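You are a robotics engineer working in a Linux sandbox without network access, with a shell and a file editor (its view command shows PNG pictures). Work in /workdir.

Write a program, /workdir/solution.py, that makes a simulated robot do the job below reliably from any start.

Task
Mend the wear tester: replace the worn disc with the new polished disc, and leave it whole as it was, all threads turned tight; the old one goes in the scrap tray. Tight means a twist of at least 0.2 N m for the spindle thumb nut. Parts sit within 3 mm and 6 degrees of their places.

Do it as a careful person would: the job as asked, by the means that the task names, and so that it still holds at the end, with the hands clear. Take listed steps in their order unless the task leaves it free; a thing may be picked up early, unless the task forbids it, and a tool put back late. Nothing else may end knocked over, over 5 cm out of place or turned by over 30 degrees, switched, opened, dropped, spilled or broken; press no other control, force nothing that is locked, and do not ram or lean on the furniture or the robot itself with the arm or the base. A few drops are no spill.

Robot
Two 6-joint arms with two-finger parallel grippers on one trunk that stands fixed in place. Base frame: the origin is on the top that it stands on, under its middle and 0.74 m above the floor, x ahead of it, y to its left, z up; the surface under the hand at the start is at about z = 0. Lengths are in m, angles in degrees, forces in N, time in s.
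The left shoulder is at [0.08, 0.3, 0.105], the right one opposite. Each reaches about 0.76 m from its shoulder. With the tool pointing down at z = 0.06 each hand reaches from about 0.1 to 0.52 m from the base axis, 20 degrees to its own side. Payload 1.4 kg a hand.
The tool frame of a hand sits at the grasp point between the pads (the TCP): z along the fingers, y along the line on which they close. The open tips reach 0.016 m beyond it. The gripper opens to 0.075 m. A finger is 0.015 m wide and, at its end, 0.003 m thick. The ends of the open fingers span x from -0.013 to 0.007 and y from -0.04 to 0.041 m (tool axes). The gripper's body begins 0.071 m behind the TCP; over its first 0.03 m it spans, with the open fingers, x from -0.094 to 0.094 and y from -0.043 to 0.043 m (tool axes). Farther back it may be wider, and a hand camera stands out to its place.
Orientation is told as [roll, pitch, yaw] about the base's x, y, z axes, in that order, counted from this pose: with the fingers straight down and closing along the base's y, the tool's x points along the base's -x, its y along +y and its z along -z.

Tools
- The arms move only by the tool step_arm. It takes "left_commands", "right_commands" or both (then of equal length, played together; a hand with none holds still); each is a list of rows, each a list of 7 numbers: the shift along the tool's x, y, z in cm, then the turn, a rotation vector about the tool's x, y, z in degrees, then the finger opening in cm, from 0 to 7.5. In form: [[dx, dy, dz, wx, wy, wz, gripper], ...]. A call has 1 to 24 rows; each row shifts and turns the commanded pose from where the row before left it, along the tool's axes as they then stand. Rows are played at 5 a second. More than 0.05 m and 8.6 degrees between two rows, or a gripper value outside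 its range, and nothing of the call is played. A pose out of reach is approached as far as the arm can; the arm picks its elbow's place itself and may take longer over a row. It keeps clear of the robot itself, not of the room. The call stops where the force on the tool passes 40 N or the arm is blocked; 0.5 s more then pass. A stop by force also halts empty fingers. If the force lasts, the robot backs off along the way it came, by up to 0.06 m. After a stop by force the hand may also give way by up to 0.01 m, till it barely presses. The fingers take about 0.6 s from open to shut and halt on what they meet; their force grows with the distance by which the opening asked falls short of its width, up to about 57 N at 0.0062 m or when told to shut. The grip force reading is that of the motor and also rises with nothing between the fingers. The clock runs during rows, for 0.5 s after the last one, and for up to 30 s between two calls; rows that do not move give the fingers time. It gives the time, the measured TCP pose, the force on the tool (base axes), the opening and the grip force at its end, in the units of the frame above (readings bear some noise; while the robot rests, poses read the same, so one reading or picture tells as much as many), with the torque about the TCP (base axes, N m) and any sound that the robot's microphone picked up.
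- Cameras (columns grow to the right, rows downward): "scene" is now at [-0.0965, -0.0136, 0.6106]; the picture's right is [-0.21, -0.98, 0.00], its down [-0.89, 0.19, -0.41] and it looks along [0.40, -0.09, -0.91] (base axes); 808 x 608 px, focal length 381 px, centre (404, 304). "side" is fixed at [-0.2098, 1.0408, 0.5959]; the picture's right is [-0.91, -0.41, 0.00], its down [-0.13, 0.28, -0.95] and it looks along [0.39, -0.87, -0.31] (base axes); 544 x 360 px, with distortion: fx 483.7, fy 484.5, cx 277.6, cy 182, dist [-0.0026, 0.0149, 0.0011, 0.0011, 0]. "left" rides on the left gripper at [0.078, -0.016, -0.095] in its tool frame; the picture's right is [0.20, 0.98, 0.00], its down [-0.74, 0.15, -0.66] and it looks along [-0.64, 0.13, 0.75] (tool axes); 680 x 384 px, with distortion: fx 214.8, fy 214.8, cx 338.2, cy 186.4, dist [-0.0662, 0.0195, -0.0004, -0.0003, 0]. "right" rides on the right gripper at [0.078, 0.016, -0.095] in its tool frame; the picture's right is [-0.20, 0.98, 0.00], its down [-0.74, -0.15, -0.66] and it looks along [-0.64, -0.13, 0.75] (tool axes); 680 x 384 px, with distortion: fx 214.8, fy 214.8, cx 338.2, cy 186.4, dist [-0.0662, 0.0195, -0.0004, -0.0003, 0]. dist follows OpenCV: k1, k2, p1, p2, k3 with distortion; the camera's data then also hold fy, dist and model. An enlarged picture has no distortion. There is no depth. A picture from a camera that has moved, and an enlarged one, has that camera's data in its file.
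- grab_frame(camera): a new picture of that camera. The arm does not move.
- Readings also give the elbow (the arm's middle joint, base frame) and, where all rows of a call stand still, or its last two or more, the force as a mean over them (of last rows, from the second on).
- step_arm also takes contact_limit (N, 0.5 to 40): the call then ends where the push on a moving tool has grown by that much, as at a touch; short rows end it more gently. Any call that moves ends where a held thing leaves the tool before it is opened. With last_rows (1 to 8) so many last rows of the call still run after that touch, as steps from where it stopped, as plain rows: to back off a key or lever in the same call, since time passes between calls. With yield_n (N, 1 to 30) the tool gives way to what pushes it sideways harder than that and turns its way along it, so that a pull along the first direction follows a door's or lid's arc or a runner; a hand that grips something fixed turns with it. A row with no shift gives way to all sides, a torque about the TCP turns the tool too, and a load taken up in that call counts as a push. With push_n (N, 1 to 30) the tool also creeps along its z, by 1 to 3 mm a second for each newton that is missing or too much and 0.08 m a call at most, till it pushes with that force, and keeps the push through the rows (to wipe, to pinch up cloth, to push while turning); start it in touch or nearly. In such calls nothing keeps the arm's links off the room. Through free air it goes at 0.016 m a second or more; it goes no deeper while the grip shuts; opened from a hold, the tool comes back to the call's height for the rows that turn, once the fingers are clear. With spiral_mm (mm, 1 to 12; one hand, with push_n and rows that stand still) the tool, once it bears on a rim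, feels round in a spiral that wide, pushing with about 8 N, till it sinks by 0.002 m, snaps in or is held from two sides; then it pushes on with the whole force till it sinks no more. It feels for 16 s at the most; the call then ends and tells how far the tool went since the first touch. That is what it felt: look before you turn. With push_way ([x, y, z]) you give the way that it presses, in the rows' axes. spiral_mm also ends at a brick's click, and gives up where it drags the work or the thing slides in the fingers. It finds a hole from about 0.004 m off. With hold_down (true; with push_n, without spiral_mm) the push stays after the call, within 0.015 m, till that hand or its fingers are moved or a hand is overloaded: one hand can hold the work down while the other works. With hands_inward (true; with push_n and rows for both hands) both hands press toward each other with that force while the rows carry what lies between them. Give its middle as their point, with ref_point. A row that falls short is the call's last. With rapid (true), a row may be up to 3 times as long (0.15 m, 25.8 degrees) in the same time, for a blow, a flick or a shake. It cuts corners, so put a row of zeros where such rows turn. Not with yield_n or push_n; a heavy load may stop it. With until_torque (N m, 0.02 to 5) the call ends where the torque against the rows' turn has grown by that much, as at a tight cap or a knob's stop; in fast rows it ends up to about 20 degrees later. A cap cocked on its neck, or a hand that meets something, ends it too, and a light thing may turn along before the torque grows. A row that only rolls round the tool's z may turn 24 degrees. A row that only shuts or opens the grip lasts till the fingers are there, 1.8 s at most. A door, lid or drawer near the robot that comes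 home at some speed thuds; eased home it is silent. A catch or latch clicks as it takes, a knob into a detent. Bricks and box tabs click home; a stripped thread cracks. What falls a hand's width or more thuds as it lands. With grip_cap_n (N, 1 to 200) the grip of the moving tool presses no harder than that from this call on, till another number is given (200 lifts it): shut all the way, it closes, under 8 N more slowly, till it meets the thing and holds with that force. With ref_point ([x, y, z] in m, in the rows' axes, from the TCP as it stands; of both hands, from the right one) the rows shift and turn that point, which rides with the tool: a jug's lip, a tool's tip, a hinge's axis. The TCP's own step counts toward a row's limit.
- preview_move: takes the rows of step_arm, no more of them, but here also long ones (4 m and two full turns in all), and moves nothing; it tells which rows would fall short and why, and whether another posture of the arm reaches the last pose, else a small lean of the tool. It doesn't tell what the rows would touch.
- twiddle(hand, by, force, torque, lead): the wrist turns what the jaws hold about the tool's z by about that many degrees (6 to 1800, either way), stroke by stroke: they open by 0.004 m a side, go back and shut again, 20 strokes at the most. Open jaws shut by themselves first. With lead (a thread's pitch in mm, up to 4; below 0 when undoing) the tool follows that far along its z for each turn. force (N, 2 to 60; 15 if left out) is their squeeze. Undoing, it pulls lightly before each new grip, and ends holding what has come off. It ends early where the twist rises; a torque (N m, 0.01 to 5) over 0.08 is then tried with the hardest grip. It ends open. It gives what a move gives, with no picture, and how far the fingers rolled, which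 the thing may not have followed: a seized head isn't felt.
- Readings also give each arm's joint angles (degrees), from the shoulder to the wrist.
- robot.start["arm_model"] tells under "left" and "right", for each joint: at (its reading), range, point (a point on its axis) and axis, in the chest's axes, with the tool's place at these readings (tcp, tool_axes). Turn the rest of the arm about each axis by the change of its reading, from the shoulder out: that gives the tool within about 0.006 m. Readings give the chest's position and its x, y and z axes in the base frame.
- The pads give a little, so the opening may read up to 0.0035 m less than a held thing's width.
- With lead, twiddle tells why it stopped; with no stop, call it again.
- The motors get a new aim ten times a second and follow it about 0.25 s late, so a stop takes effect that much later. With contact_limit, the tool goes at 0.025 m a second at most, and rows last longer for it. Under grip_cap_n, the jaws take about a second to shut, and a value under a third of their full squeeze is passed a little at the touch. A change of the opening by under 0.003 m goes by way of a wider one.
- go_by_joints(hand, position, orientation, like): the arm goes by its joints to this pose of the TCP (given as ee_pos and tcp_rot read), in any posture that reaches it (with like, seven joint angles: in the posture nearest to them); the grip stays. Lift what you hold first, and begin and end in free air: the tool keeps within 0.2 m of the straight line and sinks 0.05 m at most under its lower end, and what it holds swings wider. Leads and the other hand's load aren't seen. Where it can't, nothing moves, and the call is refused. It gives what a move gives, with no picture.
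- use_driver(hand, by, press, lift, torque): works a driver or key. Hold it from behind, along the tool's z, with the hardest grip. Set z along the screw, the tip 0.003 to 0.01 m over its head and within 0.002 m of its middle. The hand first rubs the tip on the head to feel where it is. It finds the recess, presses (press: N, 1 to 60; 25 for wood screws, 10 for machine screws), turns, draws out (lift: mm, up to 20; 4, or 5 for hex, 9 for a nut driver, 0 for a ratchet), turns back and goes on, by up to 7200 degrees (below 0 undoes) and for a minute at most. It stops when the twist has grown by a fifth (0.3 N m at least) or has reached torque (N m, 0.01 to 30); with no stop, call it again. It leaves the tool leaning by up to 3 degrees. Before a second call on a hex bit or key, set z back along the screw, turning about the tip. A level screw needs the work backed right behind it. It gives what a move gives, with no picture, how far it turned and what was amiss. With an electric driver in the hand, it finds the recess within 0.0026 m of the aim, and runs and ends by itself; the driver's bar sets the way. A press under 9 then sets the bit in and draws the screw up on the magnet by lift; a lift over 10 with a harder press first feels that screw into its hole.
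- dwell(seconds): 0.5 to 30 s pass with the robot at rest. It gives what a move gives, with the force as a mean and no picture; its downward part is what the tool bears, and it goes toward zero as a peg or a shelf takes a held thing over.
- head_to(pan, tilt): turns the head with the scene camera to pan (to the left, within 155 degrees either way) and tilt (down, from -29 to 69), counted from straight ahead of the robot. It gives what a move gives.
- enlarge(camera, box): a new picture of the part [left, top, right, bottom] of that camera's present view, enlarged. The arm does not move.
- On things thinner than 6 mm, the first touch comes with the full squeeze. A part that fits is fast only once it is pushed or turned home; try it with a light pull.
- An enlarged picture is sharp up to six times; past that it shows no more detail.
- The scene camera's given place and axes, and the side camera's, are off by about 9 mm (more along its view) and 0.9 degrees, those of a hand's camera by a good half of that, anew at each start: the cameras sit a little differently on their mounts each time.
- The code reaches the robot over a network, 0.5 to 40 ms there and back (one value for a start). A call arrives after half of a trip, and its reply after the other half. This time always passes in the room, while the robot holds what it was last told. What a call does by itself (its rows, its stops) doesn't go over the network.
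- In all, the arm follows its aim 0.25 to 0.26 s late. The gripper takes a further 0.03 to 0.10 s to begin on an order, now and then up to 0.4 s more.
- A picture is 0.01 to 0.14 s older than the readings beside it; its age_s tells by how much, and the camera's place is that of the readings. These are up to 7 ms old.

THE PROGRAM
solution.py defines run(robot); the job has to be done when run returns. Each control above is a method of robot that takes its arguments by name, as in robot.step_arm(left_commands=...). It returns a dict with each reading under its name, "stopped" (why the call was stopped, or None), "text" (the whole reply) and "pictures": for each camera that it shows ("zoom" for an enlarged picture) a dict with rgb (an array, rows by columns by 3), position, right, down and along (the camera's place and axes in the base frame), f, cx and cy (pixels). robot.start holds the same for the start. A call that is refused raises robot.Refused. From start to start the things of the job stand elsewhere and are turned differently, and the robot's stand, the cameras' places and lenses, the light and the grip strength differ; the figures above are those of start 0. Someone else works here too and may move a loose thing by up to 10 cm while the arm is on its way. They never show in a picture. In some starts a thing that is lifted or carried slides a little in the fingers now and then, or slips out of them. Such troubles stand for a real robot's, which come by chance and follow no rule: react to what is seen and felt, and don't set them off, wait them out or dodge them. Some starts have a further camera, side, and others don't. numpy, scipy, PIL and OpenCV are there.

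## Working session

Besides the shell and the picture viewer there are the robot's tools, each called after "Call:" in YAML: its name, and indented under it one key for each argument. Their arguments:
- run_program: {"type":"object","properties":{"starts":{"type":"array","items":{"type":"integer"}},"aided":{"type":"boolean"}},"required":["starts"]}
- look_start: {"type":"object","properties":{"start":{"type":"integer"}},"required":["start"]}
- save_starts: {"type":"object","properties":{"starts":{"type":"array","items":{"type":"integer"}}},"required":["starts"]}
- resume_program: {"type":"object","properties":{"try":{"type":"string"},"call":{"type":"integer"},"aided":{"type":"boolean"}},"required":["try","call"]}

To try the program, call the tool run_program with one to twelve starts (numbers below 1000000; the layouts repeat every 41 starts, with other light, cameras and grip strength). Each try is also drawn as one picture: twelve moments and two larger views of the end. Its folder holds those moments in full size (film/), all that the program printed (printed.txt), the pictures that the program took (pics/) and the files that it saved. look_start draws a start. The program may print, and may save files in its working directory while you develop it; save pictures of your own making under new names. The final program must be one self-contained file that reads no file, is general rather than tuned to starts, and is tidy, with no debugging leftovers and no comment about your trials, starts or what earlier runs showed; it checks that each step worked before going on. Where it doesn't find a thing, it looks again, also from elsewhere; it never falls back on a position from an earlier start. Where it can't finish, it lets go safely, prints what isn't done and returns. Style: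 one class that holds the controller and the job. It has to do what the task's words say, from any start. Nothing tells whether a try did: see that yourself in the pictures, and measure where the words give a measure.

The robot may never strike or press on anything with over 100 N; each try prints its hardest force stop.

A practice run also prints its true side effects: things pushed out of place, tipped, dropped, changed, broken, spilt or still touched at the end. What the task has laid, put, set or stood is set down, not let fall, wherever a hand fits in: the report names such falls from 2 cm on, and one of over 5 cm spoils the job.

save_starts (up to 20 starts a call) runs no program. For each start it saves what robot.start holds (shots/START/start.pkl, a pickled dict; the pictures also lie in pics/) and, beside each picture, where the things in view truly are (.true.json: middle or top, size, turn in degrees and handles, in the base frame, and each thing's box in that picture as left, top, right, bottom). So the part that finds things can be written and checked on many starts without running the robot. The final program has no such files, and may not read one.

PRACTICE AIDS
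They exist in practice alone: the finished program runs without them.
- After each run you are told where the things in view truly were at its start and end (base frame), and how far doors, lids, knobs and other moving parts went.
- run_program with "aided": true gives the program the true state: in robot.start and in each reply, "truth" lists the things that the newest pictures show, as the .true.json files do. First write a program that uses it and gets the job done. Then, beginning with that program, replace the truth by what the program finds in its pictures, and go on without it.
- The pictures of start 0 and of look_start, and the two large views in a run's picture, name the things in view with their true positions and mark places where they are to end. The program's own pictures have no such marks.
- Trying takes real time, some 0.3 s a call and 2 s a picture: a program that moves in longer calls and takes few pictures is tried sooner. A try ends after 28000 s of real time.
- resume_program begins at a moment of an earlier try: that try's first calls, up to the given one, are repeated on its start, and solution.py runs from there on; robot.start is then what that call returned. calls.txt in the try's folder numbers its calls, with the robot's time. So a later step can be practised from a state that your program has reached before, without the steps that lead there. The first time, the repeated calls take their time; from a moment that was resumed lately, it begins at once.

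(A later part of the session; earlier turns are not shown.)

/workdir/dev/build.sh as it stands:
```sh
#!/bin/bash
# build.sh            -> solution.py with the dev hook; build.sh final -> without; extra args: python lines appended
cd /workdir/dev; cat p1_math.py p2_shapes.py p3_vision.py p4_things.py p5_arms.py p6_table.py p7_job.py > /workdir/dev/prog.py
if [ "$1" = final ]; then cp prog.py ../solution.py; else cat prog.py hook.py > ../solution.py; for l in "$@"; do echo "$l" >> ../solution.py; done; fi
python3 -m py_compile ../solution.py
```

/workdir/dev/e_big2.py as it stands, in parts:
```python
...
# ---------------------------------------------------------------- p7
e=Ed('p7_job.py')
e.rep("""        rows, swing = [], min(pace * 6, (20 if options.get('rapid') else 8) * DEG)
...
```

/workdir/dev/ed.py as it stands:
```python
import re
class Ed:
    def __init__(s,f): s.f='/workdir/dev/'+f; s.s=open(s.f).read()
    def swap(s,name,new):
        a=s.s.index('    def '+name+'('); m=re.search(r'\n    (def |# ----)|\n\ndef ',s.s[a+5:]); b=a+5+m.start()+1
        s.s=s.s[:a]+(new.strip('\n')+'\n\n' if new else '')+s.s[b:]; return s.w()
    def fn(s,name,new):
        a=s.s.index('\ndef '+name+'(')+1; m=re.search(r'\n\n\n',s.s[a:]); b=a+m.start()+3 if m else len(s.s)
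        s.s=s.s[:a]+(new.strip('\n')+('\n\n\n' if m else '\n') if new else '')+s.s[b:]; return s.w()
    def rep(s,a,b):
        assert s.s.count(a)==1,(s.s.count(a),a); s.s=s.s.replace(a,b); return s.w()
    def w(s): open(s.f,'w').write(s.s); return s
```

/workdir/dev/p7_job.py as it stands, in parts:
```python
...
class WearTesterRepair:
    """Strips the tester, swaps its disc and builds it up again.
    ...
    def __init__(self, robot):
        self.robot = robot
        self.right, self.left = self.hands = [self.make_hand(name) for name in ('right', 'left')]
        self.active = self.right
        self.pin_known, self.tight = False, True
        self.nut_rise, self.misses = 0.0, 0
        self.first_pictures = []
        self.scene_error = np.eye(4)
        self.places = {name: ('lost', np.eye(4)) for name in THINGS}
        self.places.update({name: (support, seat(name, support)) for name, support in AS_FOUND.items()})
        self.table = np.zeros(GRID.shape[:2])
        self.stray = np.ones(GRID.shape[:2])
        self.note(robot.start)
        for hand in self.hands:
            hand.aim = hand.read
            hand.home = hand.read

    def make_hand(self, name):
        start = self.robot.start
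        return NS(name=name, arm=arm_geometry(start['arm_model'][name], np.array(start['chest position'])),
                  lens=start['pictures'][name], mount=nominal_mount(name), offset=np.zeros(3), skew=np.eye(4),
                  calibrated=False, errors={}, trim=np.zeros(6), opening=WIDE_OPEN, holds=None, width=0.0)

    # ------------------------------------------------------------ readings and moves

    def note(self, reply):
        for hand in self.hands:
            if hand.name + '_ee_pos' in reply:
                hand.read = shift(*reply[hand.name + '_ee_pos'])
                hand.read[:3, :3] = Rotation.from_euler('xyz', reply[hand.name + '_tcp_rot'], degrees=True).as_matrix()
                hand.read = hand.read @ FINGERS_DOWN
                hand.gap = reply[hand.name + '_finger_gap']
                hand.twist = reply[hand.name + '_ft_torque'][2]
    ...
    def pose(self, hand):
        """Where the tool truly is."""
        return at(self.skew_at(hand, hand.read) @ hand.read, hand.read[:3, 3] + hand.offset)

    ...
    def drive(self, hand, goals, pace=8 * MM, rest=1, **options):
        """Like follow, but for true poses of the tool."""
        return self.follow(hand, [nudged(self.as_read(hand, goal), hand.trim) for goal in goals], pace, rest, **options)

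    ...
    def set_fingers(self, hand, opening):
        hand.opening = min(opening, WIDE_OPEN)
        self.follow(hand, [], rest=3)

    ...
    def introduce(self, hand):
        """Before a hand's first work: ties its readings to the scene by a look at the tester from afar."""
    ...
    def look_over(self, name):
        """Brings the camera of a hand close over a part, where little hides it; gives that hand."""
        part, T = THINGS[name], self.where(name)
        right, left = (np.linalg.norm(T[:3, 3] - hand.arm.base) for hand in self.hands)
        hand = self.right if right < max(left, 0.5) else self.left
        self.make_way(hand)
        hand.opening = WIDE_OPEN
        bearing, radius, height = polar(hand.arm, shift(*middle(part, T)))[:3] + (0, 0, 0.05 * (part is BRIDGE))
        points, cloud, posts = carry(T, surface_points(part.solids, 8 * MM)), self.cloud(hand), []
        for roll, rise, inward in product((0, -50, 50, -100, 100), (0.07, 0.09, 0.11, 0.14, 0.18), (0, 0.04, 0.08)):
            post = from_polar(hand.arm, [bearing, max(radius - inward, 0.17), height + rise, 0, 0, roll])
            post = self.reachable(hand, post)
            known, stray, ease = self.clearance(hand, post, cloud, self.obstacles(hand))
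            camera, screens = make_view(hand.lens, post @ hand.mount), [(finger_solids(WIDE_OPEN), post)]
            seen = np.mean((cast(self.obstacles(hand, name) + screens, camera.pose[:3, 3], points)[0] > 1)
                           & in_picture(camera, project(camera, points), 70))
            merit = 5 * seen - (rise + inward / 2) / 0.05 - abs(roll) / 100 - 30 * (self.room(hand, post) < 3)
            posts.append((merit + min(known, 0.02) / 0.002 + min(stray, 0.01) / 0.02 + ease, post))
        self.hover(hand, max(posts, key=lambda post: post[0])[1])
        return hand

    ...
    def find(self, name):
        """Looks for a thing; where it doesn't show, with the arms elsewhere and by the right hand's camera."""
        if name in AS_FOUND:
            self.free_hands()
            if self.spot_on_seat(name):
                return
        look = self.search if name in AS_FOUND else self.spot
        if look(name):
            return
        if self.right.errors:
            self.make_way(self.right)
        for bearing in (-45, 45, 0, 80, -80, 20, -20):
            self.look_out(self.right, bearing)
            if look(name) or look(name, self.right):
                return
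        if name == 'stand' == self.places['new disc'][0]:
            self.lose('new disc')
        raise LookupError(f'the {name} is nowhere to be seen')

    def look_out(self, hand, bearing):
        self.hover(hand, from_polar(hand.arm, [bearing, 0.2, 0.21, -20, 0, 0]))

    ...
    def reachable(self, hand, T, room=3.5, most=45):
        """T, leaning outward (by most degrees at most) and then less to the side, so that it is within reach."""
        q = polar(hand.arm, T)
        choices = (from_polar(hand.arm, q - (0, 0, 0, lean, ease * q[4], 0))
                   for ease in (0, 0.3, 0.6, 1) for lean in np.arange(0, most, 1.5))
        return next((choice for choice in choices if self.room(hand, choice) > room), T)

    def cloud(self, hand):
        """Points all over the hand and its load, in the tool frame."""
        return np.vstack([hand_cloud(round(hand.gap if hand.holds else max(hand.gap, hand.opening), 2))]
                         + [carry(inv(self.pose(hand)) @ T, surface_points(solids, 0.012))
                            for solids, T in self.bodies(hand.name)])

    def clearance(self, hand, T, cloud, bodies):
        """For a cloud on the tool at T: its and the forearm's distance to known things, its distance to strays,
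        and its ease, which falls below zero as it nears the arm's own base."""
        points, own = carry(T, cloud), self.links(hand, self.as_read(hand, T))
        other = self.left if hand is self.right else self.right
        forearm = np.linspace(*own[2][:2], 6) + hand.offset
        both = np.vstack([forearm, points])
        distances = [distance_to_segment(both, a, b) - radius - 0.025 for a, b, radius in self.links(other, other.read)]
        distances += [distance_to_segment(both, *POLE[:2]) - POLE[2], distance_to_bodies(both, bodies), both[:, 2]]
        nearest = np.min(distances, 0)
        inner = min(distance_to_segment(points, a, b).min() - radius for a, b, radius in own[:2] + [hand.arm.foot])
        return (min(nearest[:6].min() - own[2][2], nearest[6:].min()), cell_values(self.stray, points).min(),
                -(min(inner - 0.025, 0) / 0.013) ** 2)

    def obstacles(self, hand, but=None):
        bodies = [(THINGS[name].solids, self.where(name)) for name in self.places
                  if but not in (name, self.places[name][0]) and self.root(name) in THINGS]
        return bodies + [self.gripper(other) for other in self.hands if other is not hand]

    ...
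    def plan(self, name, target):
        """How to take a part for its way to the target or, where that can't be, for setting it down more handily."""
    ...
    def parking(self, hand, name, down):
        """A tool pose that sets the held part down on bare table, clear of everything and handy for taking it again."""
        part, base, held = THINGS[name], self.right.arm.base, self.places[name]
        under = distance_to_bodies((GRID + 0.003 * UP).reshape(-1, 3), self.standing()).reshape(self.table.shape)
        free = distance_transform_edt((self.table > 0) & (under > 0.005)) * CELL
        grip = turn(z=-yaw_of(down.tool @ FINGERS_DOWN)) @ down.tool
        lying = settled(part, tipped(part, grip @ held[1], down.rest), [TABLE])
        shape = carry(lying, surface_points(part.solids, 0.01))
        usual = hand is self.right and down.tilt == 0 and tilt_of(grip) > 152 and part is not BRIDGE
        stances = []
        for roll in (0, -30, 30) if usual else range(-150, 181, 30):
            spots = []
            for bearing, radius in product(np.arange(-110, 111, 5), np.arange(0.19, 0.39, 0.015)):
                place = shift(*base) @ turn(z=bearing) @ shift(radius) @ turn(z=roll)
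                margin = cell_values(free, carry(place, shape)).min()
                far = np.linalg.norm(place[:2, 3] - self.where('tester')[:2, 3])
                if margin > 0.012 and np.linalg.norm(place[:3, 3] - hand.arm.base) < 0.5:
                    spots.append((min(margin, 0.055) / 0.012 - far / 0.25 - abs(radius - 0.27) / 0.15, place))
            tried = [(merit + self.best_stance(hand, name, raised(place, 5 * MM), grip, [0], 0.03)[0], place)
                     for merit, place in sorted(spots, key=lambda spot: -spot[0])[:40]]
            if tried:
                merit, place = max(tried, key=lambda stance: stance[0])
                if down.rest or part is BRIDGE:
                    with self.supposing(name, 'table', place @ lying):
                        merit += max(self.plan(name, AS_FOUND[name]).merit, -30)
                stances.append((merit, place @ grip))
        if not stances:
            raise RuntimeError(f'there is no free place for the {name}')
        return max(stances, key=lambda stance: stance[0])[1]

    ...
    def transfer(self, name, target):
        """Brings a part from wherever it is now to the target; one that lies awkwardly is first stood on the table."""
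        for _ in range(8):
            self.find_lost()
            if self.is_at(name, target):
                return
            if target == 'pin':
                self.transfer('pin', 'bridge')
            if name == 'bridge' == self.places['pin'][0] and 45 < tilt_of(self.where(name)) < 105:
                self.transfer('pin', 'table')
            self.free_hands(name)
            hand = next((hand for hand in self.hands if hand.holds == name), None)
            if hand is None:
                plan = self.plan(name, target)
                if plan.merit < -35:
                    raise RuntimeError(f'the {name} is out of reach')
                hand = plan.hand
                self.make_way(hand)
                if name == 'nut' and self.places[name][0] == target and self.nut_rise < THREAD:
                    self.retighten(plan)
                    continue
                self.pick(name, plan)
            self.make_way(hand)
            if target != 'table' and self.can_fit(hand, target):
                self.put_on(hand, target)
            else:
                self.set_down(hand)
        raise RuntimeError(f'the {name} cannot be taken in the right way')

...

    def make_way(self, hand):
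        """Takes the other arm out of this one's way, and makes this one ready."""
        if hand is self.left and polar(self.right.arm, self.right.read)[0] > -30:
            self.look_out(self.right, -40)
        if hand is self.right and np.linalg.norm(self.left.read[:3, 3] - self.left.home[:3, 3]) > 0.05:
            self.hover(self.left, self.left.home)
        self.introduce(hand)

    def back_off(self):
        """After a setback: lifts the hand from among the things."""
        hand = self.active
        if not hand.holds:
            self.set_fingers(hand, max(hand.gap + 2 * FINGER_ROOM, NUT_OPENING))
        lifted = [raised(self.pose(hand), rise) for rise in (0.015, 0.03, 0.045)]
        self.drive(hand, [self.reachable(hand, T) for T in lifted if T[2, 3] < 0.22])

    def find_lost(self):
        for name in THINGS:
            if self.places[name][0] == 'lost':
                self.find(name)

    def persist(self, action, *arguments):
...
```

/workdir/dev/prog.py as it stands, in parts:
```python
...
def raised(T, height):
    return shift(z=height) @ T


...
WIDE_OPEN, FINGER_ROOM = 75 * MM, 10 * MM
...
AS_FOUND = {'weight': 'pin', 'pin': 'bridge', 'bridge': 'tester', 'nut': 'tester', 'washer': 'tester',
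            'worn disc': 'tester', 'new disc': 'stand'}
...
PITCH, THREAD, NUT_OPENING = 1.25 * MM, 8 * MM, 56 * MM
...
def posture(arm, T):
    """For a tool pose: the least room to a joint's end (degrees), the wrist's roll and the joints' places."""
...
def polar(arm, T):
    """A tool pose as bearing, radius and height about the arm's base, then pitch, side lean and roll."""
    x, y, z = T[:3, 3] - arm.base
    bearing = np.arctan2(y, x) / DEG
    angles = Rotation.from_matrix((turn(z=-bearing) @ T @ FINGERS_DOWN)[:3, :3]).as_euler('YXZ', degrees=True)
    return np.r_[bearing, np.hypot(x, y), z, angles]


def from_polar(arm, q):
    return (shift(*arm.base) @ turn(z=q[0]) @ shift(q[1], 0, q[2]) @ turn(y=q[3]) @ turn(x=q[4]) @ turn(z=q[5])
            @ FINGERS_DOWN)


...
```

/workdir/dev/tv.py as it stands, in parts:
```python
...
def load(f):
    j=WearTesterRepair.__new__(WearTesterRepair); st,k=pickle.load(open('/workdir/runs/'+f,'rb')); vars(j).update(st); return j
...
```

```bash
cd /workdir/dev; grep -B3 -A4 'fit42 \|fit86 ' ../runs/026_start156/log.txt | cut -c1-150; python3 - <<'E'
from ed import Ed
j=Ed('p7_job.py')
j.rep("merit += max(self.plan(name, AS_FOUND[name]).merit, -30)","merit += 2 * max(self.plan(name, AS_FOUND[name]).merit, -15)")
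j.swap('make_way','''
    def make_way(self, hand):
        """Takes the other arm out of this one's way, and makes this one ready."""
        other = self.other(hand)
        if polar(other.arm, other.read)[0] * other.side < 30:
            self.look_out(other, 50 * other.side)
        self.introduce(hand)
''')
j.rep("""        other = self.left if hand is self.right else self.right
""","""        other = self.other(hand)
""")
j.rep("""    # ------------------------------------------------------------ readings and moves
""","""    def other(self, hand):
        return self.left if hand is self.right else self.right

    # ------------------------------------------------------------ readings and moves
""")
j.rep("""            hand.aim = hand.read
            hand.home = hand.read
""","""            hand.aim = hand.read
""")
j.rep("""                  lens=start['pictures'][name], mount""","""                  side=1 if name == 'left' else -1, lens=start['pictures'][name], mount""")
j.swap('back_off','''
    def back_off(self):
        """After a setback: lifts the hand from among the things or, where that can't be, swings it to its own side."""
        hand = self.active
        if not hand.holds:
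            self.set_fingers(hand, max(hand.gap + 2 * FINGER_ROOM, NUT_OPENING))
        lifted = [raised(self.pose(hand), rise) for rise in (0.015, 0.03, 0.045)]
        if not self.drive(hand, [self.reachable(hand, T) for T in lifted if T[2, 3] < 0.22]):
            q = polar(hand.arm, self.pose(hand))
            aside = from_polar(hand.arm, q + (6 * hand.side, np.clip(0.27 - q[1], -0.03, 0.03), 0, 0, 0, 0))
            if self.clearance(hand, aside, self.cloud(hand), self.obstacles(hand))[0] > 0:
                self.drive(hand, [self.reachable(hand, aside)])
''')
j.rep("""        self.find_lost()
        self.introduce(self.right)
""","""        self.find_lost()
        self.make_way(self.right)
""")
E
grep -n "home\|make_way\|look_out" p7_job.py; python3 - <<'E'
import sys; sys.path.insert(0,'/workdir/dev')
import pickle,numpy as np
from prog import *
d=pickle.load(open('/workdir/shots/0/start.pkl','rb')); j=WearTesterRepair(NS(start=d))
for h in j.hands:
    print(h.arm.base, polar(h.arm,h.read).round(2)); T=from_polar(h.arm,[50*(1 if h.name=='left' else -1),.2,.21,-20,0,0]); p=posture(h.arm,T); print(T[:3,3].round(3),p.room,p.joints.round(2).tolist())
E
```

```text
  #130 fit41 look_at ['worn disc', 'TABLE'] d[0.2 0.1 -0.0|0.0 0.1 -0.1] share 0.85 n 590 merit 0.53 ev 238
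  #131 back miss[1.0 0.5 0.8|0.1 -0.0 -0.1]
  #132 fingers 0 gap 25.6 force 52.0 F[-0.1, -0.9, -0.1]
  #135 fit42 look_at ['worn disc', 'TABLE'] d[4.3 5.8 -3.5|0.4 -1.4 0.7] share 0.46 n 356 merit 0.25 ev 42
  #135 fit43 look_at ['worn disc', 'TABLE'] d[2.4 8.7 1.0|1.3 -0.2 -0.3] share 0.75 n 570 merit 0.46 ev 209
  #135 pull True 8.5
  #137 fit44 look_at_load ['nut'] d[0.9 -0.1 -1.0|0.2 -0.1 -0.0] share 0.78 n 105 merit 0.26 ev 13
  parking [ 60 252  19   0   0   0] 0->0 cpu 0.5
--
  #255 fit83 look_at ['new disc', 'TABLE'] d[-0.2 -2.7 0.4|-0.6 -0.0 -0.1] share 0.75 n 407 merit 0.48 ev 161
  #257 fit84 look_at ['new disc', 'TABLE'] d[-1.4 -2.7 -1.1|-0.6 0.2 0.0] share 0.87 n 573 merit 0.50 ev 205
  #259 fit85 look_at ['new disc', 'TABLE'] d[-1.9 -1.2 -2.3|0.3 0.3 0.4] share 0.79 n 499 merit 0.50 ev 201
  #261 fit86 look_at ['new disc', 'TABLE'] d[0.3 5.6 -3.7|0.4 1.0 -1.2] share 0.55 n 381 merit 0.30 ev 75
  #261 fit87 look_at ['new disc', 'TABLE'] d[1.5 7.9 0.1|1.2 -0.1 -0.3] share 0.85 n 588 merit 0.52 ev 230
  #262 back miss[1.8 0.3 0.6|-0.0 -0.3 -0.0]
  #265 descend z 106.3 calls 3 miss[-0.1 1.1 0.8|0.0 0.1 0.0] trim[2.4 -0.3 -0.7|-0.2 -0.4 -0.0] F[0.7, 0.3, 0.0]
  #271 pull False -0.1
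248:                self.look_out(hand, bearing + aside)
252:        self.look_out(hand, bearing)
377:        self.make_way(hand)
412:            home, free = seat(name, support), engagement(name, support)
413:            with self.supposing(name, support, raised(home, free * (name != 'pin'))):
415:            if not self.look_at(hand, support, WIDE, [(THINGS[name].solids, self.where(support) @ home)]):
418:            if self.sits(hand, name, support, [raised(home, rise) for rise in rises]):
432:            self.make_way(self.right)
434:            self.look_out(self.right, bearing)
441:    def look_out(self, hand, bearing):
806:                raise RuntimeError(f'the {name} did not go home')
946:                self.make_way(hand)
951:            self.make_way(hand)
972:    def make_way(self, hand):
976:            self.look_out(other, 50 * other.side)
1009:        self.make_way(self.right)
1020:        self.make_way(self.right)
1021:        self.look_out(self.right, -20)
[ 0.0599 -0.3001  0.    ] [ 0.58  0.33  0.13  2.    0.22 -0.58]
[ 0.188 -0.453  0.21 ] 8.720437297280313 [[0.07, -0.32, 0.1], [0.01, -0.24, 0.35], [0.16, -0.42, 0.45], [0.18, -0.44, 0.38]]
[0.0599 0.2999 0.    ] [-0.56  0.34  0.12  0.8  -0.21  0.56]
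[0.188 0.453 0.21 ] 8.731970130318743 [[0.07, 0.32, 0.1], [0.01, 0.24, 0.35], [0.16, 0.42, 0.45], [0.18, 0.44, 0.38]]
```

View /workdir/start0/pics/000_side.png

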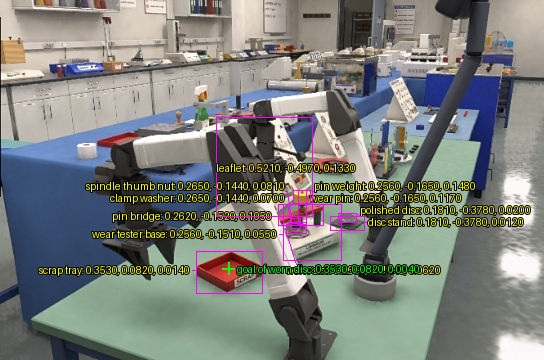

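```bash
cd /workdir/dev; python3 - <<'E'
from ed import Ed
j=Ed('p7_job.py')
j.swap('make_way','''
    def stand_aside(self, hand):
        if polar(hand.arm, hand.read)[0] * hand.side < 30:
            self.look_out(hand, 50 * hand.side)

    def make_way(self, hand):
        """Takes the other arm out of this one's way, and makes this one ready."""
        self.stand_aside(self.other(hand))
        self.introduce(hand)
''')
j.rep("""        if self.right.errors:
            self.make_way(self.right)
""","""        self.stand_aside(self.left)
""")
j.rep("""        self.make_way(self.right)
        self.look_out(self.right, -20)
""","""        for hand in self.active, self.other(self.active):
            self.look_out(hand, 50 * hand.side)
""")
E
./build.sh "PLAN={18:{1:150},19:{1:80},8:{1:200},3:{8:60},5:{8:200},1:{4:120},15:{5:150},16:{6:150},7:{7:200},23:{9:150},12:{3:100},31:{4:250}}"
```

```text
(no output)
```

Call:
run_program:
  starts: [18,19,8,3,5,1,15,16,7,23,12,31]
  aided: true

```text
start 18: the program ran to its end; ended at 900 s after 550 calls; force stops 0; side effects: none; picture: runs/027_start18/film.png
truly, at the start (base frame, m): wear tester base middle [0.295, -0.121, 0.055], turned -72.0 degrees; polished disc middle [0.431, -0.314, 0.02], turned -24.0 degrees; clamp washer middle [0.297, -0.11, 0.07], turned -72.0 degrees; pin bridge middle [0.299, -0.118, 0.105], turned -72.0 degrees; wear pin middle [0.304, -0.132, 0.117], turned -72.0 degrees; pin weight middle [0.304, -0.132, 0.148], turned -72.0 degrees; spindle thumb nut middle [0.297, -0.11, 0.081], turned -72.0 degrees; worn disc middle [0.297, -0.11, 0.062], turned -72.0 degrees; scrap tray floor top [0.206, 0.102, 0.004], turned -53.0 degrees; disc stand middle [0.431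, -0.314, 0.012], turned -24.0 degrees; scrap tray middle [0.206, 0.102, 0.014], turned -53.0 degrees; leaflet middle [0.665, -0.147, 0.133], turned -50.0 degrees
truly, at the end (base frame, m): wear tester base middle [0.295, -0.121, 0.055], turned -72.0 degrees; polished disc middle [0.297, -0.11, 0.062], turned 57.0 degrees; clamp washer middle [0.297, -0.11, 0.07], turned -92.0 degrees; pin bridge middle [0.3, -0.117, 0.105], turned -72.0 degrees; wear pin middle [0.304, -0.132, 0.117], turned -113.0 degrees; pin weight middle [0.305, -0.134, 0.148], turned -142.0 degrees; spindle thumb nut middle [0.297, -0.11, 0.081], turned 1.0 degrees; worn disc middle [0.208, 0.1, 0.008], turned -133.0 degrees; scrap tray floor top [0.206, 0.102, 0.004], turned -53.0 degrees; disc stand middle [0.428, -0.314, 0.012], turned -25.0 degrees; scrap tray middle [0.206, 0.102, 0.014], turned -53.0 degrees
Setback: the bridge slipped out of the fingers
Setback: the bridge slipped out of the fingers
Setback: the pin is not where it was
Setback: the weight is not where it was
calls 550 t 899.9 cpu 151

start 19: the program ran to its end; ended at 647 s after 416 calls; force stops 0; side effects: none; picture: runs/027_start19/film.png
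truly, at the start (base frame, m): wear tester base middle [0.293, -0.119, 0.055], turned -49.0 degrees; polished disc middle [0.363, -0.377, 0.02], turned -76.0 degrees; clamp washer middle [0.29, -0.109, 0.07], turned -49.0 degrees; pin bridge middle [0.295, -0.115, 0.105], turned -49.0 degrees; wear pin middle [0.305, -0.126, 0.117], turned -49.0 degrees; pin weight middle [0.305, -0.126, 0.148], turned -49.0 degrees; spindle thumb nut middle [0.29, -0.109, 0.081], turned -49.0 degrees; worn disc middle [0.29, -0.109, 0.062], turned -49.0 degrees; scrap tray floor top [0.471, 0.098, 0.004], turned -88.0 degrees; disc stand middle [0.363, -0.377, 0.012], turned -76.0 degrees; leaflet middle [0.562, -0.342, 0.133], turned -89.0 degrees; scrap tray middle [0.471, 0.098, 0.014], turned -88.0 degrees
truly, at the end (base frame, m): wear tester base middle [0.293, -0.119, 0.055], turned -49.0 degrees; polished disc middle [0.29, -0.109, 0.062], turned -70.0 degrees; clamp washer middle [0.29, -0.109, 0.07], turned -49.0 degrees; pin bridge middle [0.295, -0.114, 0.105], turned -49.0 degrees; wear pin middle [0.305, -0.126, 0.117], turned -58.0 degrees; pin weight middle [0.306, -0.126, 0.148], turned -47.0 degrees; spindle thumb nut middle [0.29, -0.109, 0.081], turned 156.0 degrees; worn disc middle [0.476, 0.1, 0.008], turned 1.0 degrees; scrap tray floor top [0.473, 0.101, 0.004], turned -88.0 degrees; disc stand middle [0.362, -0.376, 0.012], turned -76.0 degrees; leaflet middle [0.562, -0.342, 0.133], turned -89.0 degrees
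Setback: the bridge slipped out of the fingers
calls 416 t 647.4 cpu 54

start 8: the program ran to its end; ended at 644 s after 139 calls; force stops 0; side effects: none; picture: runs/027_start8/film.png
truly, at the start (base frame, m): wear tester base middle [0.326, -0.107, 0.055], turned -114.0 degrees; polished disc middle [0.271, -0.33, 0.02], turned -120.0 degrees; clamp washer middle [0.334, -0.1, 0.07], turned -114.0 degrees; pin bridge middle [0.331, -0.107, 0.105], turned -114.0 degrees; wear pin middle [0.325, -0.121, 0.117], turned -114.0 degrees; pin weight middle [0.325, -0.121, 0.148], turned -114.0 degrees; spindle thumb nut middle [0.334, -0.1, 0.081], turned -114.0 degrees; worn disc middle [0.334, -0.1, 0.062], turned -114.0 degrees; scrap tray floor top [0.291, 0.121, 0.004], turned -96.0 degrees; leaflet middle [0.56, -0.327, 0.133], turned -86.0 degrees; disc stand middle [0.271, -0.33, 0.012], turned -120.0 degrees; scrap tray middle [0.291, 0.121, 0.014], turned -96.0 degrees
truly, at the end (base frame, m): wear tester base middle [0.326, -0.107, 0.055], turned -114.0 degrees; polished disc middle [0.271, -0.33, 0.02], turned -120.0 degrees; clamp washer middle [0.334, -0.1, 0.07], turned -114.0 degrees; pin bridge middle [0.4, -0.239, 0.014], turned -124.0 degrees; wear pin middle [0.404, -0.26, 0.013], turned -124.0 degrees; pin weight middle [0.384, -0.402, 0.012], turned -165.0 degrees; spindle thumb nut middle [0.334, -0.1, 0.081], turned -114.0 degrees; worn disc middle [0.334, -0.1, 0.062], turned -114.0 degrees; scrap tray floor top [0.291, 0.121, 0.004], turned -96.0 degrees; disc stand middle [0.271, -0.33, 0.012], turned -120.0 degrees; scrap tray middle [0.291, 0.121, 0.014], turned -96.0 degrees; leaflet middle [0.56, -0.327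, 0.133], turned -86.0 degrees; yellow exposure panel middle [0.236, -0.893, 0.068], turned -90.0 degrees
Setback: the bridge slipped out of the fingers
Not done (the pin is nowhere to be seen): bridge to table; nut to table; washer to table; worn disc to tray; new disc to tester; washer to tester; nut to tester; bridge to tester; weight to pin
calls 139 t 644.1 cpu 537

start 3: the program ran to its end; ended at 634 s after 407 calls; force stops 0; side effects: none; picture: runs/027_start3/film.png
truly, at the start (base frame, m): wear tester base middle [0.342, -0.115, 0.055], turned -88.0 degrees; polished disc middle [0.528, -0.203, 0.02], turned -61.0 degrees; clamp washer middle [0.347, -0.105, 0.07], turned -88.0 degrees; pin bridge middle [0.347, -0.113, 0.105], turned -88.0 degrees; wear pin middle [0.348, -0.128, 0.117], turned -88.0 degrees; pin weight middle [0.348, -0.128, 0.148], turned -88.0 degrees; spindle thumb nut middle [0.347, -0.105, 0.081], turned -88.0 degrees; worn disc middle [0.347, -0.105, 0.062], turned -88.0 degrees; scrap tray floor top [0.27, 0.113, 0.004], turned -50.0 degrees; disc stand middle [0.528, -0.203, 0.012], turned -61.0 degrees; scrap tray middle [0.27, 0.113, 0.014], turned -50.0 degrees; leaflet middle [0.597, -0.02, 0.133], turned -44.0 degrees
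truly, at the end (base frame, m): wear tester base middle [0.342, -0.115, 0.055], turned -88.0 degrees; polished disc middle [0.347, -0.104, 0.062], turned 22.0 degrees; clamp washer middle [0.347, -0.104, 0.07], turned -86.0 degrees; pin bridge middle [0.195, -0.208, 0.016], turned -85.0 degrees; wear pin middle [0.183, -0.225, 0.047], turned -80.0 degrees; pin weight middle [0.32, -0.331, 0.012], turned -126.0 degrees; spindle thumb nut middle [0.347, -0.105, 0.081], turned 73.0 degrees; worn disc middle [0.275, 0.118, 0.008], turned -44.0 degrees; scrap tray floor top [0.271, 0.114, 0.004], turned -51.0 degrees; scrap tray middle [0.271, 0.114, 0.014], turned -51.0 degrees
Setback: the washer is not where it was
Setback: the bridge slipped out of the fingers
Not done (the bridge is nowhere to be seen): bridge to tester; weight to pin
calls 407 t 633.6 cpu 75

start 5: the program ran to its end; ended at 896 s after 430 calls; force stops 0; side effects: none; picture: runs/027_start5/film.png
truly, at the start (base frame, m): wear tester base middle [0.244, -0.066, 0.055], turned -122.0 degrees; polished disc middle [0.224, -0.291, 0.02], turned -76.0 degrees; clamp washer middle [0.253, -0.061, 0.07], turned -122.0 degrees; pin bridge middle [0.249, -0.067, 0.105], turned -122.0 degrees; wear pin middle [0.241, -0.08, 0.117], turned -122.0 degrees; pin weight middle [0.241, -0.08, 0.148], turned -122.0 degrees; spindle thumb nut middle [0.253, -0.061, 0.081], turned -122.0 degrees; worn disc middle [0.253, -0.061, 0.062], turned -122.0 degrees; scrap tray floor top [0.369, 0.264, 0.004], turned -57.0 degrees; leaflet middle [0.499, -0.257, 0.133], turned -84.0 degrees; scrap tray middle [0.369, 0.264, 0.014], turned -57.0 degrees; disc stand middle [0.224, -0.291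, 0.012], turned -76.0 degrees
truly, at the end (base frame, m): wear tester base middle [0.244, -0.066, 0.055], turned -122.0 degrees; polished disc middle [0.253, -0.06, 0.062], turned 28.0 degrees; clamp washer middle [0.253, -0.06, 0.07], turned -124.0 degrees; pin bridge middle [0.028, -0.569, 0.012], turned 85.0 degrees; wear pin middle [0.029, -0.556, 0.051], turned 90.0 degrees; pin weight middle [0.325, -0.401, 0.012], turned 170.0 degrees; spindle thumb nut middle [0.253, -0.061, 0.081], turned 43.0 degrees; worn disc middle [0.369, 0.265, 0.008], turned -57.0 degrees; scrap tray floor top [0.369, 0.264, 0.004], turned -57.0 degrees; disc stand middle [0.223, -0.291, 0.012], turned -76.0 degrees; scrap tray middle [0.369, 0.264, 0.014], turned -57.0 degrees; yellow exposure panel middle [0.236, -0.793, 0.068], turned -90.0 degrees; leaflet middle [0.499, -0.257, 0.133], turned -84.0 degrees; purple exposure panel middle [0.308, -0.793, 0.068], turned -90.0 degrees; green exposure panel middle [0.236, -0.855, 0.068], turned -90.0 degrees; red exposure panel middle [0.308, -0.855, 0.068], turned -90.0 degrees
Setback: the bridge slipped out of the fingers
Setback: the part sits too badly in the fingers
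Setback: the part sits too badly in the fingers
Setback: the part sits too badly in the fingers
Setback: the part sits too badly in the fingers
Setback: the part sits too badly in the fingers
Setback: the part sits too badly in the fingers
Setback: the part sits too badly in the fingers
Not done (too many setbacks): bridge to tester; weight to pin
calls 430 t 896.4 cpu 307

start 1: the program ran to its end; ended at 700 s after 446 calls; force stops 0; side effects: none; picture: runs/027_start1/film.png
truly, at the start (base frame, m): wear tester base middle [0.325, -0.092, 0.055], turned -45.0 degrees; polished disc middle [0.428, -0.313, 0.02], turned -25.0 degrees; clamp washer middle [0.322, -0.081, 0.07], turned -45.0 degrees; pin bridge middle [0.327, -0.087, 0.105], turned -45.0 degrees; wear pin middle [0.338, -0.098, 0.117], turned -45.0 degrees; pin weight middle [0.338, -0.098, 0.148], turned -45.0 degrees; spindle thumb nut middle [0.322, -0.081, 0.081], turned -45.0 degrees; worn disc middle [0.322, -0.081, 0.062], turned -45.0 degrees; scrap tray floor top [0.227, 0.103, 0.004], turned -35.0 degrees; disc stand middle [0.428, -0.313, 0.012], turned -25.0 degrees; scrap tray middle [0.227, 0.103, 0.014], turned -35.0 degrees; leaflet middle [0.665, -0.106, 0.133], turned -45.0 degrees
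truly, at the end (base frame, m): wear tester base middle [0.325, -0.092, 0.055], turned -45.0 degrees; polished disc middle [0.322, -0.081, 0.062], turned -46.0 degrees; clamp washer middle [0.322, -0.081, 0.07], turned -46.0 degrees; pin bridge middle [0.328, -0.087, 0.105], turned -45.0 degrees; wear pin middle [0.339, -0.098, 0.117], turned -43.0 degrees; pin weight middle [0.34, -0.098, 0.148], turned -103.0 degrees; spindle thumb nut middle [0.322, -0.081, 0.081], turned 60.0 degrees; worn disc middle [0.227, 0.103, 0.008], turned -145.0 degrees; scrap tray floor top [0.227, 0.103, 0.004], turned -35.0 degrees; disc stand middle [0.426, -0.313, 0.012], turned -25.0 degrees; scrap tray middle [0.227, 0.103, 0.014], turned -35.0 degrees
Setback: the worn disc slipped out of the fingers
calls 446 t 699.6 cpu 63

start 15: the program ran to its end; ended at 648 s after 414 calls; force stops 0; side effects: none; picture: runs/027_start15/film.png
truly, at the start (base frame, m): wear tester base middle [0.304, -0.08, 0.055], turned -103.0 degrees; polished disc middle [0.208, -0.339, 0.02], turned -81.0 degrees; clamp washer middle [0.311, -0.071, 0.07], turned -103.0 degrees; pin bridge middle [0.309, -0.079, 0.105], turned -103.0 degrees; wear pin middle [0.306, -0.094, 0.117], turned -103.0 degrees; pin weight middle [0.306, -0.094, 0.148], turned -103.0 degrees; spindle thumb nut middle [0.311, -0.071, 0.081], turned -103.0 degrees; worn disc middle [0.311, -0.071, 0.062], turned -103.0 degrees; scrap tray floor top [0.262, 0.149, 0.004], turned -80.0 degrees; disc stand middle [0.208, -0.339, 0.012], turned -81.0 degrees; leaflet middle [0.461, -0.429, 0.133], turned -91.0 degrees; scrap tray middle [0.262, 0.149, 0.014], turned -80.0 degrees
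truly, at the end (base frame, m): wear tester base middle [0.304, -0.08, 0.055], turned -103.0 degrees; polished disc middle [0.311, -0.071, 0.062], turned -100.0 degrees; clamp washer middle [0.311, -0.071, 0.07], turned -81.0 degrees; pin bridge middle [0.309, -0.079, 0.105], turned -103.0 degrees; wear pin middle [0.306, -0.093, 0.117], turned -103.0 degrees; pin weight middle [0.306, -0.092, 0.148], turned -98.0 degrees; spindle thumb nut middle [0.311, -0.071, 0.081], turned 54.0 degrees; worn disc middle [0.264, 0.148, 0.008], turned 29.0 degrees; scrap tray floor top [0.262, 0.149, 0.004], turned -81.0 degrees; disc stand middle [0.206, -0.339, 0.012], turned -81.0 degrees; leaflet middle [0.461, -0.429, 0.133], turned -91.0 degrees; scrap tray middle [0.262, 0.149, 0.014], turned -81.0 degrees; yellow exposure panel middle [0.236, -0.893, 0.068], turned -90.0 degrees
Setback: the new disc slipped out of the fingers
calls 414 t 648.4 cpu 65

start 16: the program ran to its end; ended at 676 s after 410 calls; force stops 0; side effects: none; picture: runs/027_start16/film.png
truly, at the start (base frame, m): wear tester base middle [0.245, 0.009, 0.055], turned -78.0 degrees; polished disc middle [0.331, -0.237, 0.02], turned -98.0 degrees; clamp washer middle [0.248, 0.019, 0.07], turned -78.0 degrees; pin bridge middle [0.25, 0.012, 0.105], turned -78.0 degrees; wear pin middle [0.253, -0.003, 0.117], turned -78.0 degrees; pin weight middle [0.253, -0.003, 0.148], turned -78.0 degrees; spindle thumb nut middle [0.248, 0.019, 0.081], turned -78.0 degrees; worn disc middle [0.248, 0.019, 0.062], turned -78.0 degrees; scrap tray floor top [0.426, 0.126, 0.004], turned -71.0 degrees; disc stand middle [0.331, -0.237, 0.012], turned -98.0 degrees; leaflet middle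 [0.53, -0.209, 0.133], turned -99.0 degrees; scrap tray middle [0.426, 0.126, 0.014], turned -71.0 degrees
truly, at the end (base frame, m): wear tester base middle [0.245, 0.009, 0.055], turned -78.0 degrees; polished disc middle [0.248, 0.019, 0.062], turned -68.0 degrees; clamp washer middle [0.248, 0.019, 0.07], turned -84.0 degrees; pin bridge middle [0.25, 0.012, 0.105], turned -78.0 degrees; wear pin middle [0.253, -0.003, 0.117], turned -77.0 degrees; pin weight middle [0.254, -0.004, 0.148], turned -87.0 degrees; spindle thumb nut middle [0.248, 0.019, 0.081], turned 84.0 degrees; worn disc middle [0.428, 0.128, 0.008], turned -40.0 degrees; scrap tray floor top [0.427, 0.128, 0.004], turned -71.0 degrees; disc stand middle [0.33, -0.238, 0.012], turned -98.0 degrees; yellow exposure panel middle [0.236, -0.793, 0.068], turned -90.0 degrees; purple exposure panel middle [0.308, -0.793, 0.068], turned -90.0 degrees; green exposure panel middle [0.236, -0.855, 0.068], turned -90.0 degrees; leaflet middle [0.53, -0.209, 0.133], turned -99.0 degrees; scrap tray middle [0.427, 0.128, 0.014], turned -71.0 degrees; red exposure panel middle [0.308, -0.855, 0.068], turned -90.0 degrees
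Setback: the washer slipped out of the fingers
calls 410 t 675.8 cpu 65

start 7: the program ran to its end; ended at 909 s after 597 calls; force stops 0; side effects: none; picture: runs/027_start7/film.png
truly, at the start (base frame, m): wear tester base middle [0.224, -0.007, 0.055], turned -149.0 degrees; polished disc middle [0.227, -0.289, 0.02], turned -113.0 degrees; clamp washer middle [0.235, -0.006, 0.07], turned -149.0 degrees; pin bridge middle [0.229, -0.01, 0.105], turned -149.0 degrees; wear pin middle [0.216, -0.018, 0.117], turned -149.0 degrees; pin weight middle [0.216, -0.018, 0.148], turned -149.0 degrees; spindle thumb nut middle [0.235, -0.006, 0.081], turned -149.0 degrees; worn disc middle [0.235, -0.006, 0.062], turned -149.0 degrees; scrap tray floor top [0.369, 0.221, 0.004], turned -103.0 degrees; scrap tray middle [0.369, 0.221, 0.014], turned -103.0 degrees; leaflet middle [0.54, -0.273, 0.133], turned -102.0 degrees; disc stand middle [0.227, -0.289, 0.012], turned -113.0 degrees
truly, at the end (base frame, m): wear tester base middle [0.255, 0.021, 0.055], turned -137.0 degrees; polished disc middle [0.227, -0.289, 0.02], turned -113.0 degrees; clamp washer middle [0.17, -0.538, 0.004], turned 98.0 degrees; pin bridge middle [0.084, -0.574, 0.012], turned 96.0 degrees; wear pin middle [0.081, -0.561, 0.051], turned 97.0 degrees; pin weight middle [0.338, -0.211, 0.012], turned 166.0 degrees; spindle thumb nut middle [0.243, -0.178, 0.008], turned -105.0 degrees; worn disc middle [0.298, -0.493, 0.004], turned -143.0 degrees; scrap tray floor top [0.369, 0.221, 0.004], turned -103.0 degrees; disc stand middle [0.227, -0.289, 0.012], turned -113.0 degrees; yellow exposure panel middle [0.236, -0.793, 0.068], turned -90.0 degrees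; scrap tray middle [0.369, 0.221, 0.014], turned -103.0 degrees; purple exposure panel middle [0.308, -0.793, 0.068], turned -90.0 degrees; leaflet middle [0.54, -0.273, 0.133], turned -102.0 degrees; green exposure panel middle [0.236, -0.855, 0.068], turned -90.0 degrees; red exposure panel middle [0.308, -0.855, 0.068], turned -90.0 degrees
Setback: the worn disc slipped out of the fingers
Setback: the worn disc cannot be taken in the right way
Setback: the worn disc is not where it was
Setback: the right arm was stopped on its way
Setback: the right arm was stopped on its way
Setback: the right arm was stopped on its way
Setback: the right arm was stopped on its way
Setback: the right arm was stopped on its way
Not done (too many setbacks): worn disc to tray; new disc to tester; washer to tester; nut to tester; bridge to tester; weight to pin
calls 597 t 909.5 cpu 157

start 23: the program ran to its end; ended at 698 s after 420 calls; force stops 0; side effects: none; picture: runs/027_start23/film.png
truly, at the start (base frame, m): wear tester base middle [0.357, -0.085, 0.055], turned -80.0 degrees; polished disc middle [0.211, -0.221, 0.02], turned -96.0 degrees; clamp washer middle [0.36, -0.074, 0.07], turned -80.0 degrees; pin bridge middle [0.362, -0.082, 0.105], turned -80.0 degrees; wear pin middle [0.364, -0.097, 0.117], turned -80.0 degrees; pin weight middle [0.364, -0.097, 0.148], turned -80.0 degrees; spindle thumb nut middle [0.36, -0.074, 0.081], turned -80.0 degrees; worn disc middle [0.36, -0.074, 0.062], turned -80.0 degrees; scrap tray floor top [0.321, 0.173, 0.004], turned -103.0 degrees; scrap tray middle [0.321, 0.173, 0.014], turned -103.0 degrees; leaflet middle [0.508, -0.436, 0.133], turned -89.0 degrees; disc stand middle [0.211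, -0.221, 0.012], turned -96.0 degrees
truly, at the end (base frame, m): wear tester base middle [0.357, -0.085, 0.055], turned -80.0 degrees; polished disc middle [0.36, -0.074, 0.062], turned -100.0 degrees; clamp washer middle [0.361, -0.074, 0.07], turned 28.0 degrees; pin bridge middle [0.362, -0.083, 0.105], turned -80.0 degrees; wear pin middle [0.365, -0.098, 0.117], turned -81.0 degrees; pin weight middle [0.365, -0.099, 0.148], turned -127.0 degrees; spindle thumb nut middle [0.36, -0.074, 0.081], turned 53.0 degrees; worn disc middle [0.324, 0.17, 0.008], turned -104.0 degrees; scrap tray floor top [0.321, 0.173, 0.004], turned -103.0 degrees; disc stand middle [0.209, -0.222, 0.012], turned -96.0 degrees; leaflet middle [0.508, -0.436, 0.133], turned -89.0 degrees; scrap tray middle [0.321, 0.173, 0.014], turned -103.0 degrees; yellow exposure panel middle [0.236, -0.843, 0.068], turned -90.0 degrees; purple exposure panel middle [0.308, -0.843, 0.068], turned -90.0 degrees
Setback: the washer is not where it was
Setback: the weight slipped out of the fingers
calls 420 t 698.3 cpu 76

start 12: the program ran to its end; ended at 699 s after 415 calls; force stops 0; side effects: xen rest was pushed out of place; xen leaflet was pushed out of place; picture: runs/027_start12/film.png
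truly, at the start (base frame, m): wear tester base middle [0.262, -0.04, 0.055], turned -97.0 degrees; polished disc middle [0.232, -0.324, 0.02], turned -116.0 degrees; clamp washer middle [0.268, -0.03, 0.07], turned -97.0 degrees; pin bridge middle [0.267, -0.038, 0.105], turned -97.0 degrees; wear pin middle [0.265, -0.053, 0.117], turned -97.0 degrees; pin weight middle [0.265, -0.053, 0.148], turned -97.0 degrees; spindle thumb nut middle [0.268, -0.03, 0.081], turned -97.0 degrees; worn disc middle [0.268, -0.03, 0.062], turned -97.0 degrees; scrap tray floor top [0.129, 0.166, 0.004], turned -88.0 degrees; disc stand middle [0.232, -0.324, 0.012], turned -116.0 degrees; leaflet middle [0.456, -0.402, 0.133], turned -89.0 degrees; scrap tray middle [0.129, 0.166, 0.014], turned -88.0 degrees
truly, at the end (base frame, m): wear tester base middle [0.262, -0.04, 0.055], turned -97.0 degrees; polished disc middle [0.268, -0.031, 0.062], turned 3.0 degrees; clamp washer middle [0.268, -0.03, 0.07], turned -57.0 degrees; pin bridge middle [0.099, -0.541, 0.012], turned 105.0 degrees; wear pin middle [0.093, -0.527, 0.051], turned 122.0 degrees; pin weight middle [-0.052, -0.54, 0.012], turned 99.0 degrees; spindle thumb nut middle [0.268, -0.03, 0.081], turned 2.0 degrees; worn disc middle [0.13, 0.165, 0.008], turned -28.0 degrees; scrap tray floor top [0.129, 0.165, 0.004], turned -88.0 degrees; disc stand middle [0.23, -0.324, 0.012], turned -116.0 degrees; scrap tray middle [0.129, 0.165, 0.014], turned -88.0 degrees; leaflet middle [0.352, -0.805, 0.133], turned -86.0 degrees; purple exposure panel middle [0.208, -0.843, 0.068], turned -90.0 degrees; yellow exposure panel middle [0.136, -0.843, 0.068], turned -90.0 degrees
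Setback: the washer slipped out of the fingers
Setback: the bridge is not where it was
Not done (the bridge is nowhere to be seen): bridge to tester; weight to pin
calls 415 t 699.3 cpu 114

start 31: the program ran to its end; ended at 620 s after 379 calls; force stops 0; side effects: wear old was dropped, not set down; picture: runs/027_start31/film.png
truly, at the start (base frame, m): wear tester base middle [0.279, -0.047, 0.055], turned -73.0 degrees; polished disc middle [0.215, -0.255, 0.02], turned -58.0 degrees; clamp washer middle [0.28, -0.036, 0.07], turned -73.0 degrees; pin bridge middle [0.283, -0.043, 0.105], turned -73.0 degrees; wear pin middle [0.287, -0.058, 0.117], turned -73.0 degrees; pin weight middle [0.287, -0.058, 0.148], turned -73.0 degrees; spindle thumb nut middle [0.28, -0.036, 0.081], turned -73.0 degrees; worn disc middle [0.28, -0.036, 0.062], turned -73.0 degrees; scrap tray floor top [0.26, 0.178, 0.004], turned -127.0 degrees; leaflet middle [0.486, -0.311, 0.133], turned -91.0 degrees; scrap tray middle [0.26, 0.178, 0.014], turned -127.0 degrees; disc stand middle [0.215, -0.255, 0.012], turned -58.0 degrees
truly, at the end (base frame, m): wear tester base middle [0.279, -0.047, 0.055], turned -73.0 degrees; polished disc middle [0.281, -0.036, 0.062], turned 77.0 degrees; clamp washer middle [0.281, -0.036, 0.07], turned -73.0 degrees; pin bridge middle [0.283, -0.044, 0.105], turned -73.0 degrees; wear pin middle [0.288, -0.058, 0.117], turned -70.0 degrees; pin weight middle [0.289, -0.059, 0.148], turned -81.0 degrees; spindle thumb nut middle [0.28, -0.036, 0.081], turned 87.0 degrees; worn disc middle [0.259, 0.146, 0.008], turned -29.0 degrees; scrap tray floor top [0.26, 0.178, 0.004], turned -127.0 degrees; disc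 stand middle [0.213, -0.255, 0.012], turned -58.0 degrees; leaflet middle [0.486, -0.311, 0.133], turned -91.0 degrees; scrap tray middle [0.26, 0.178, 0.014], turned -127.0 degrees; purple exposure panel middle [0.308, -0.793, 0.068], turned -90.0 degrees
Setback: the worn disc slipped out of the fingers
calls 379 t 620.3 cpu 53
```

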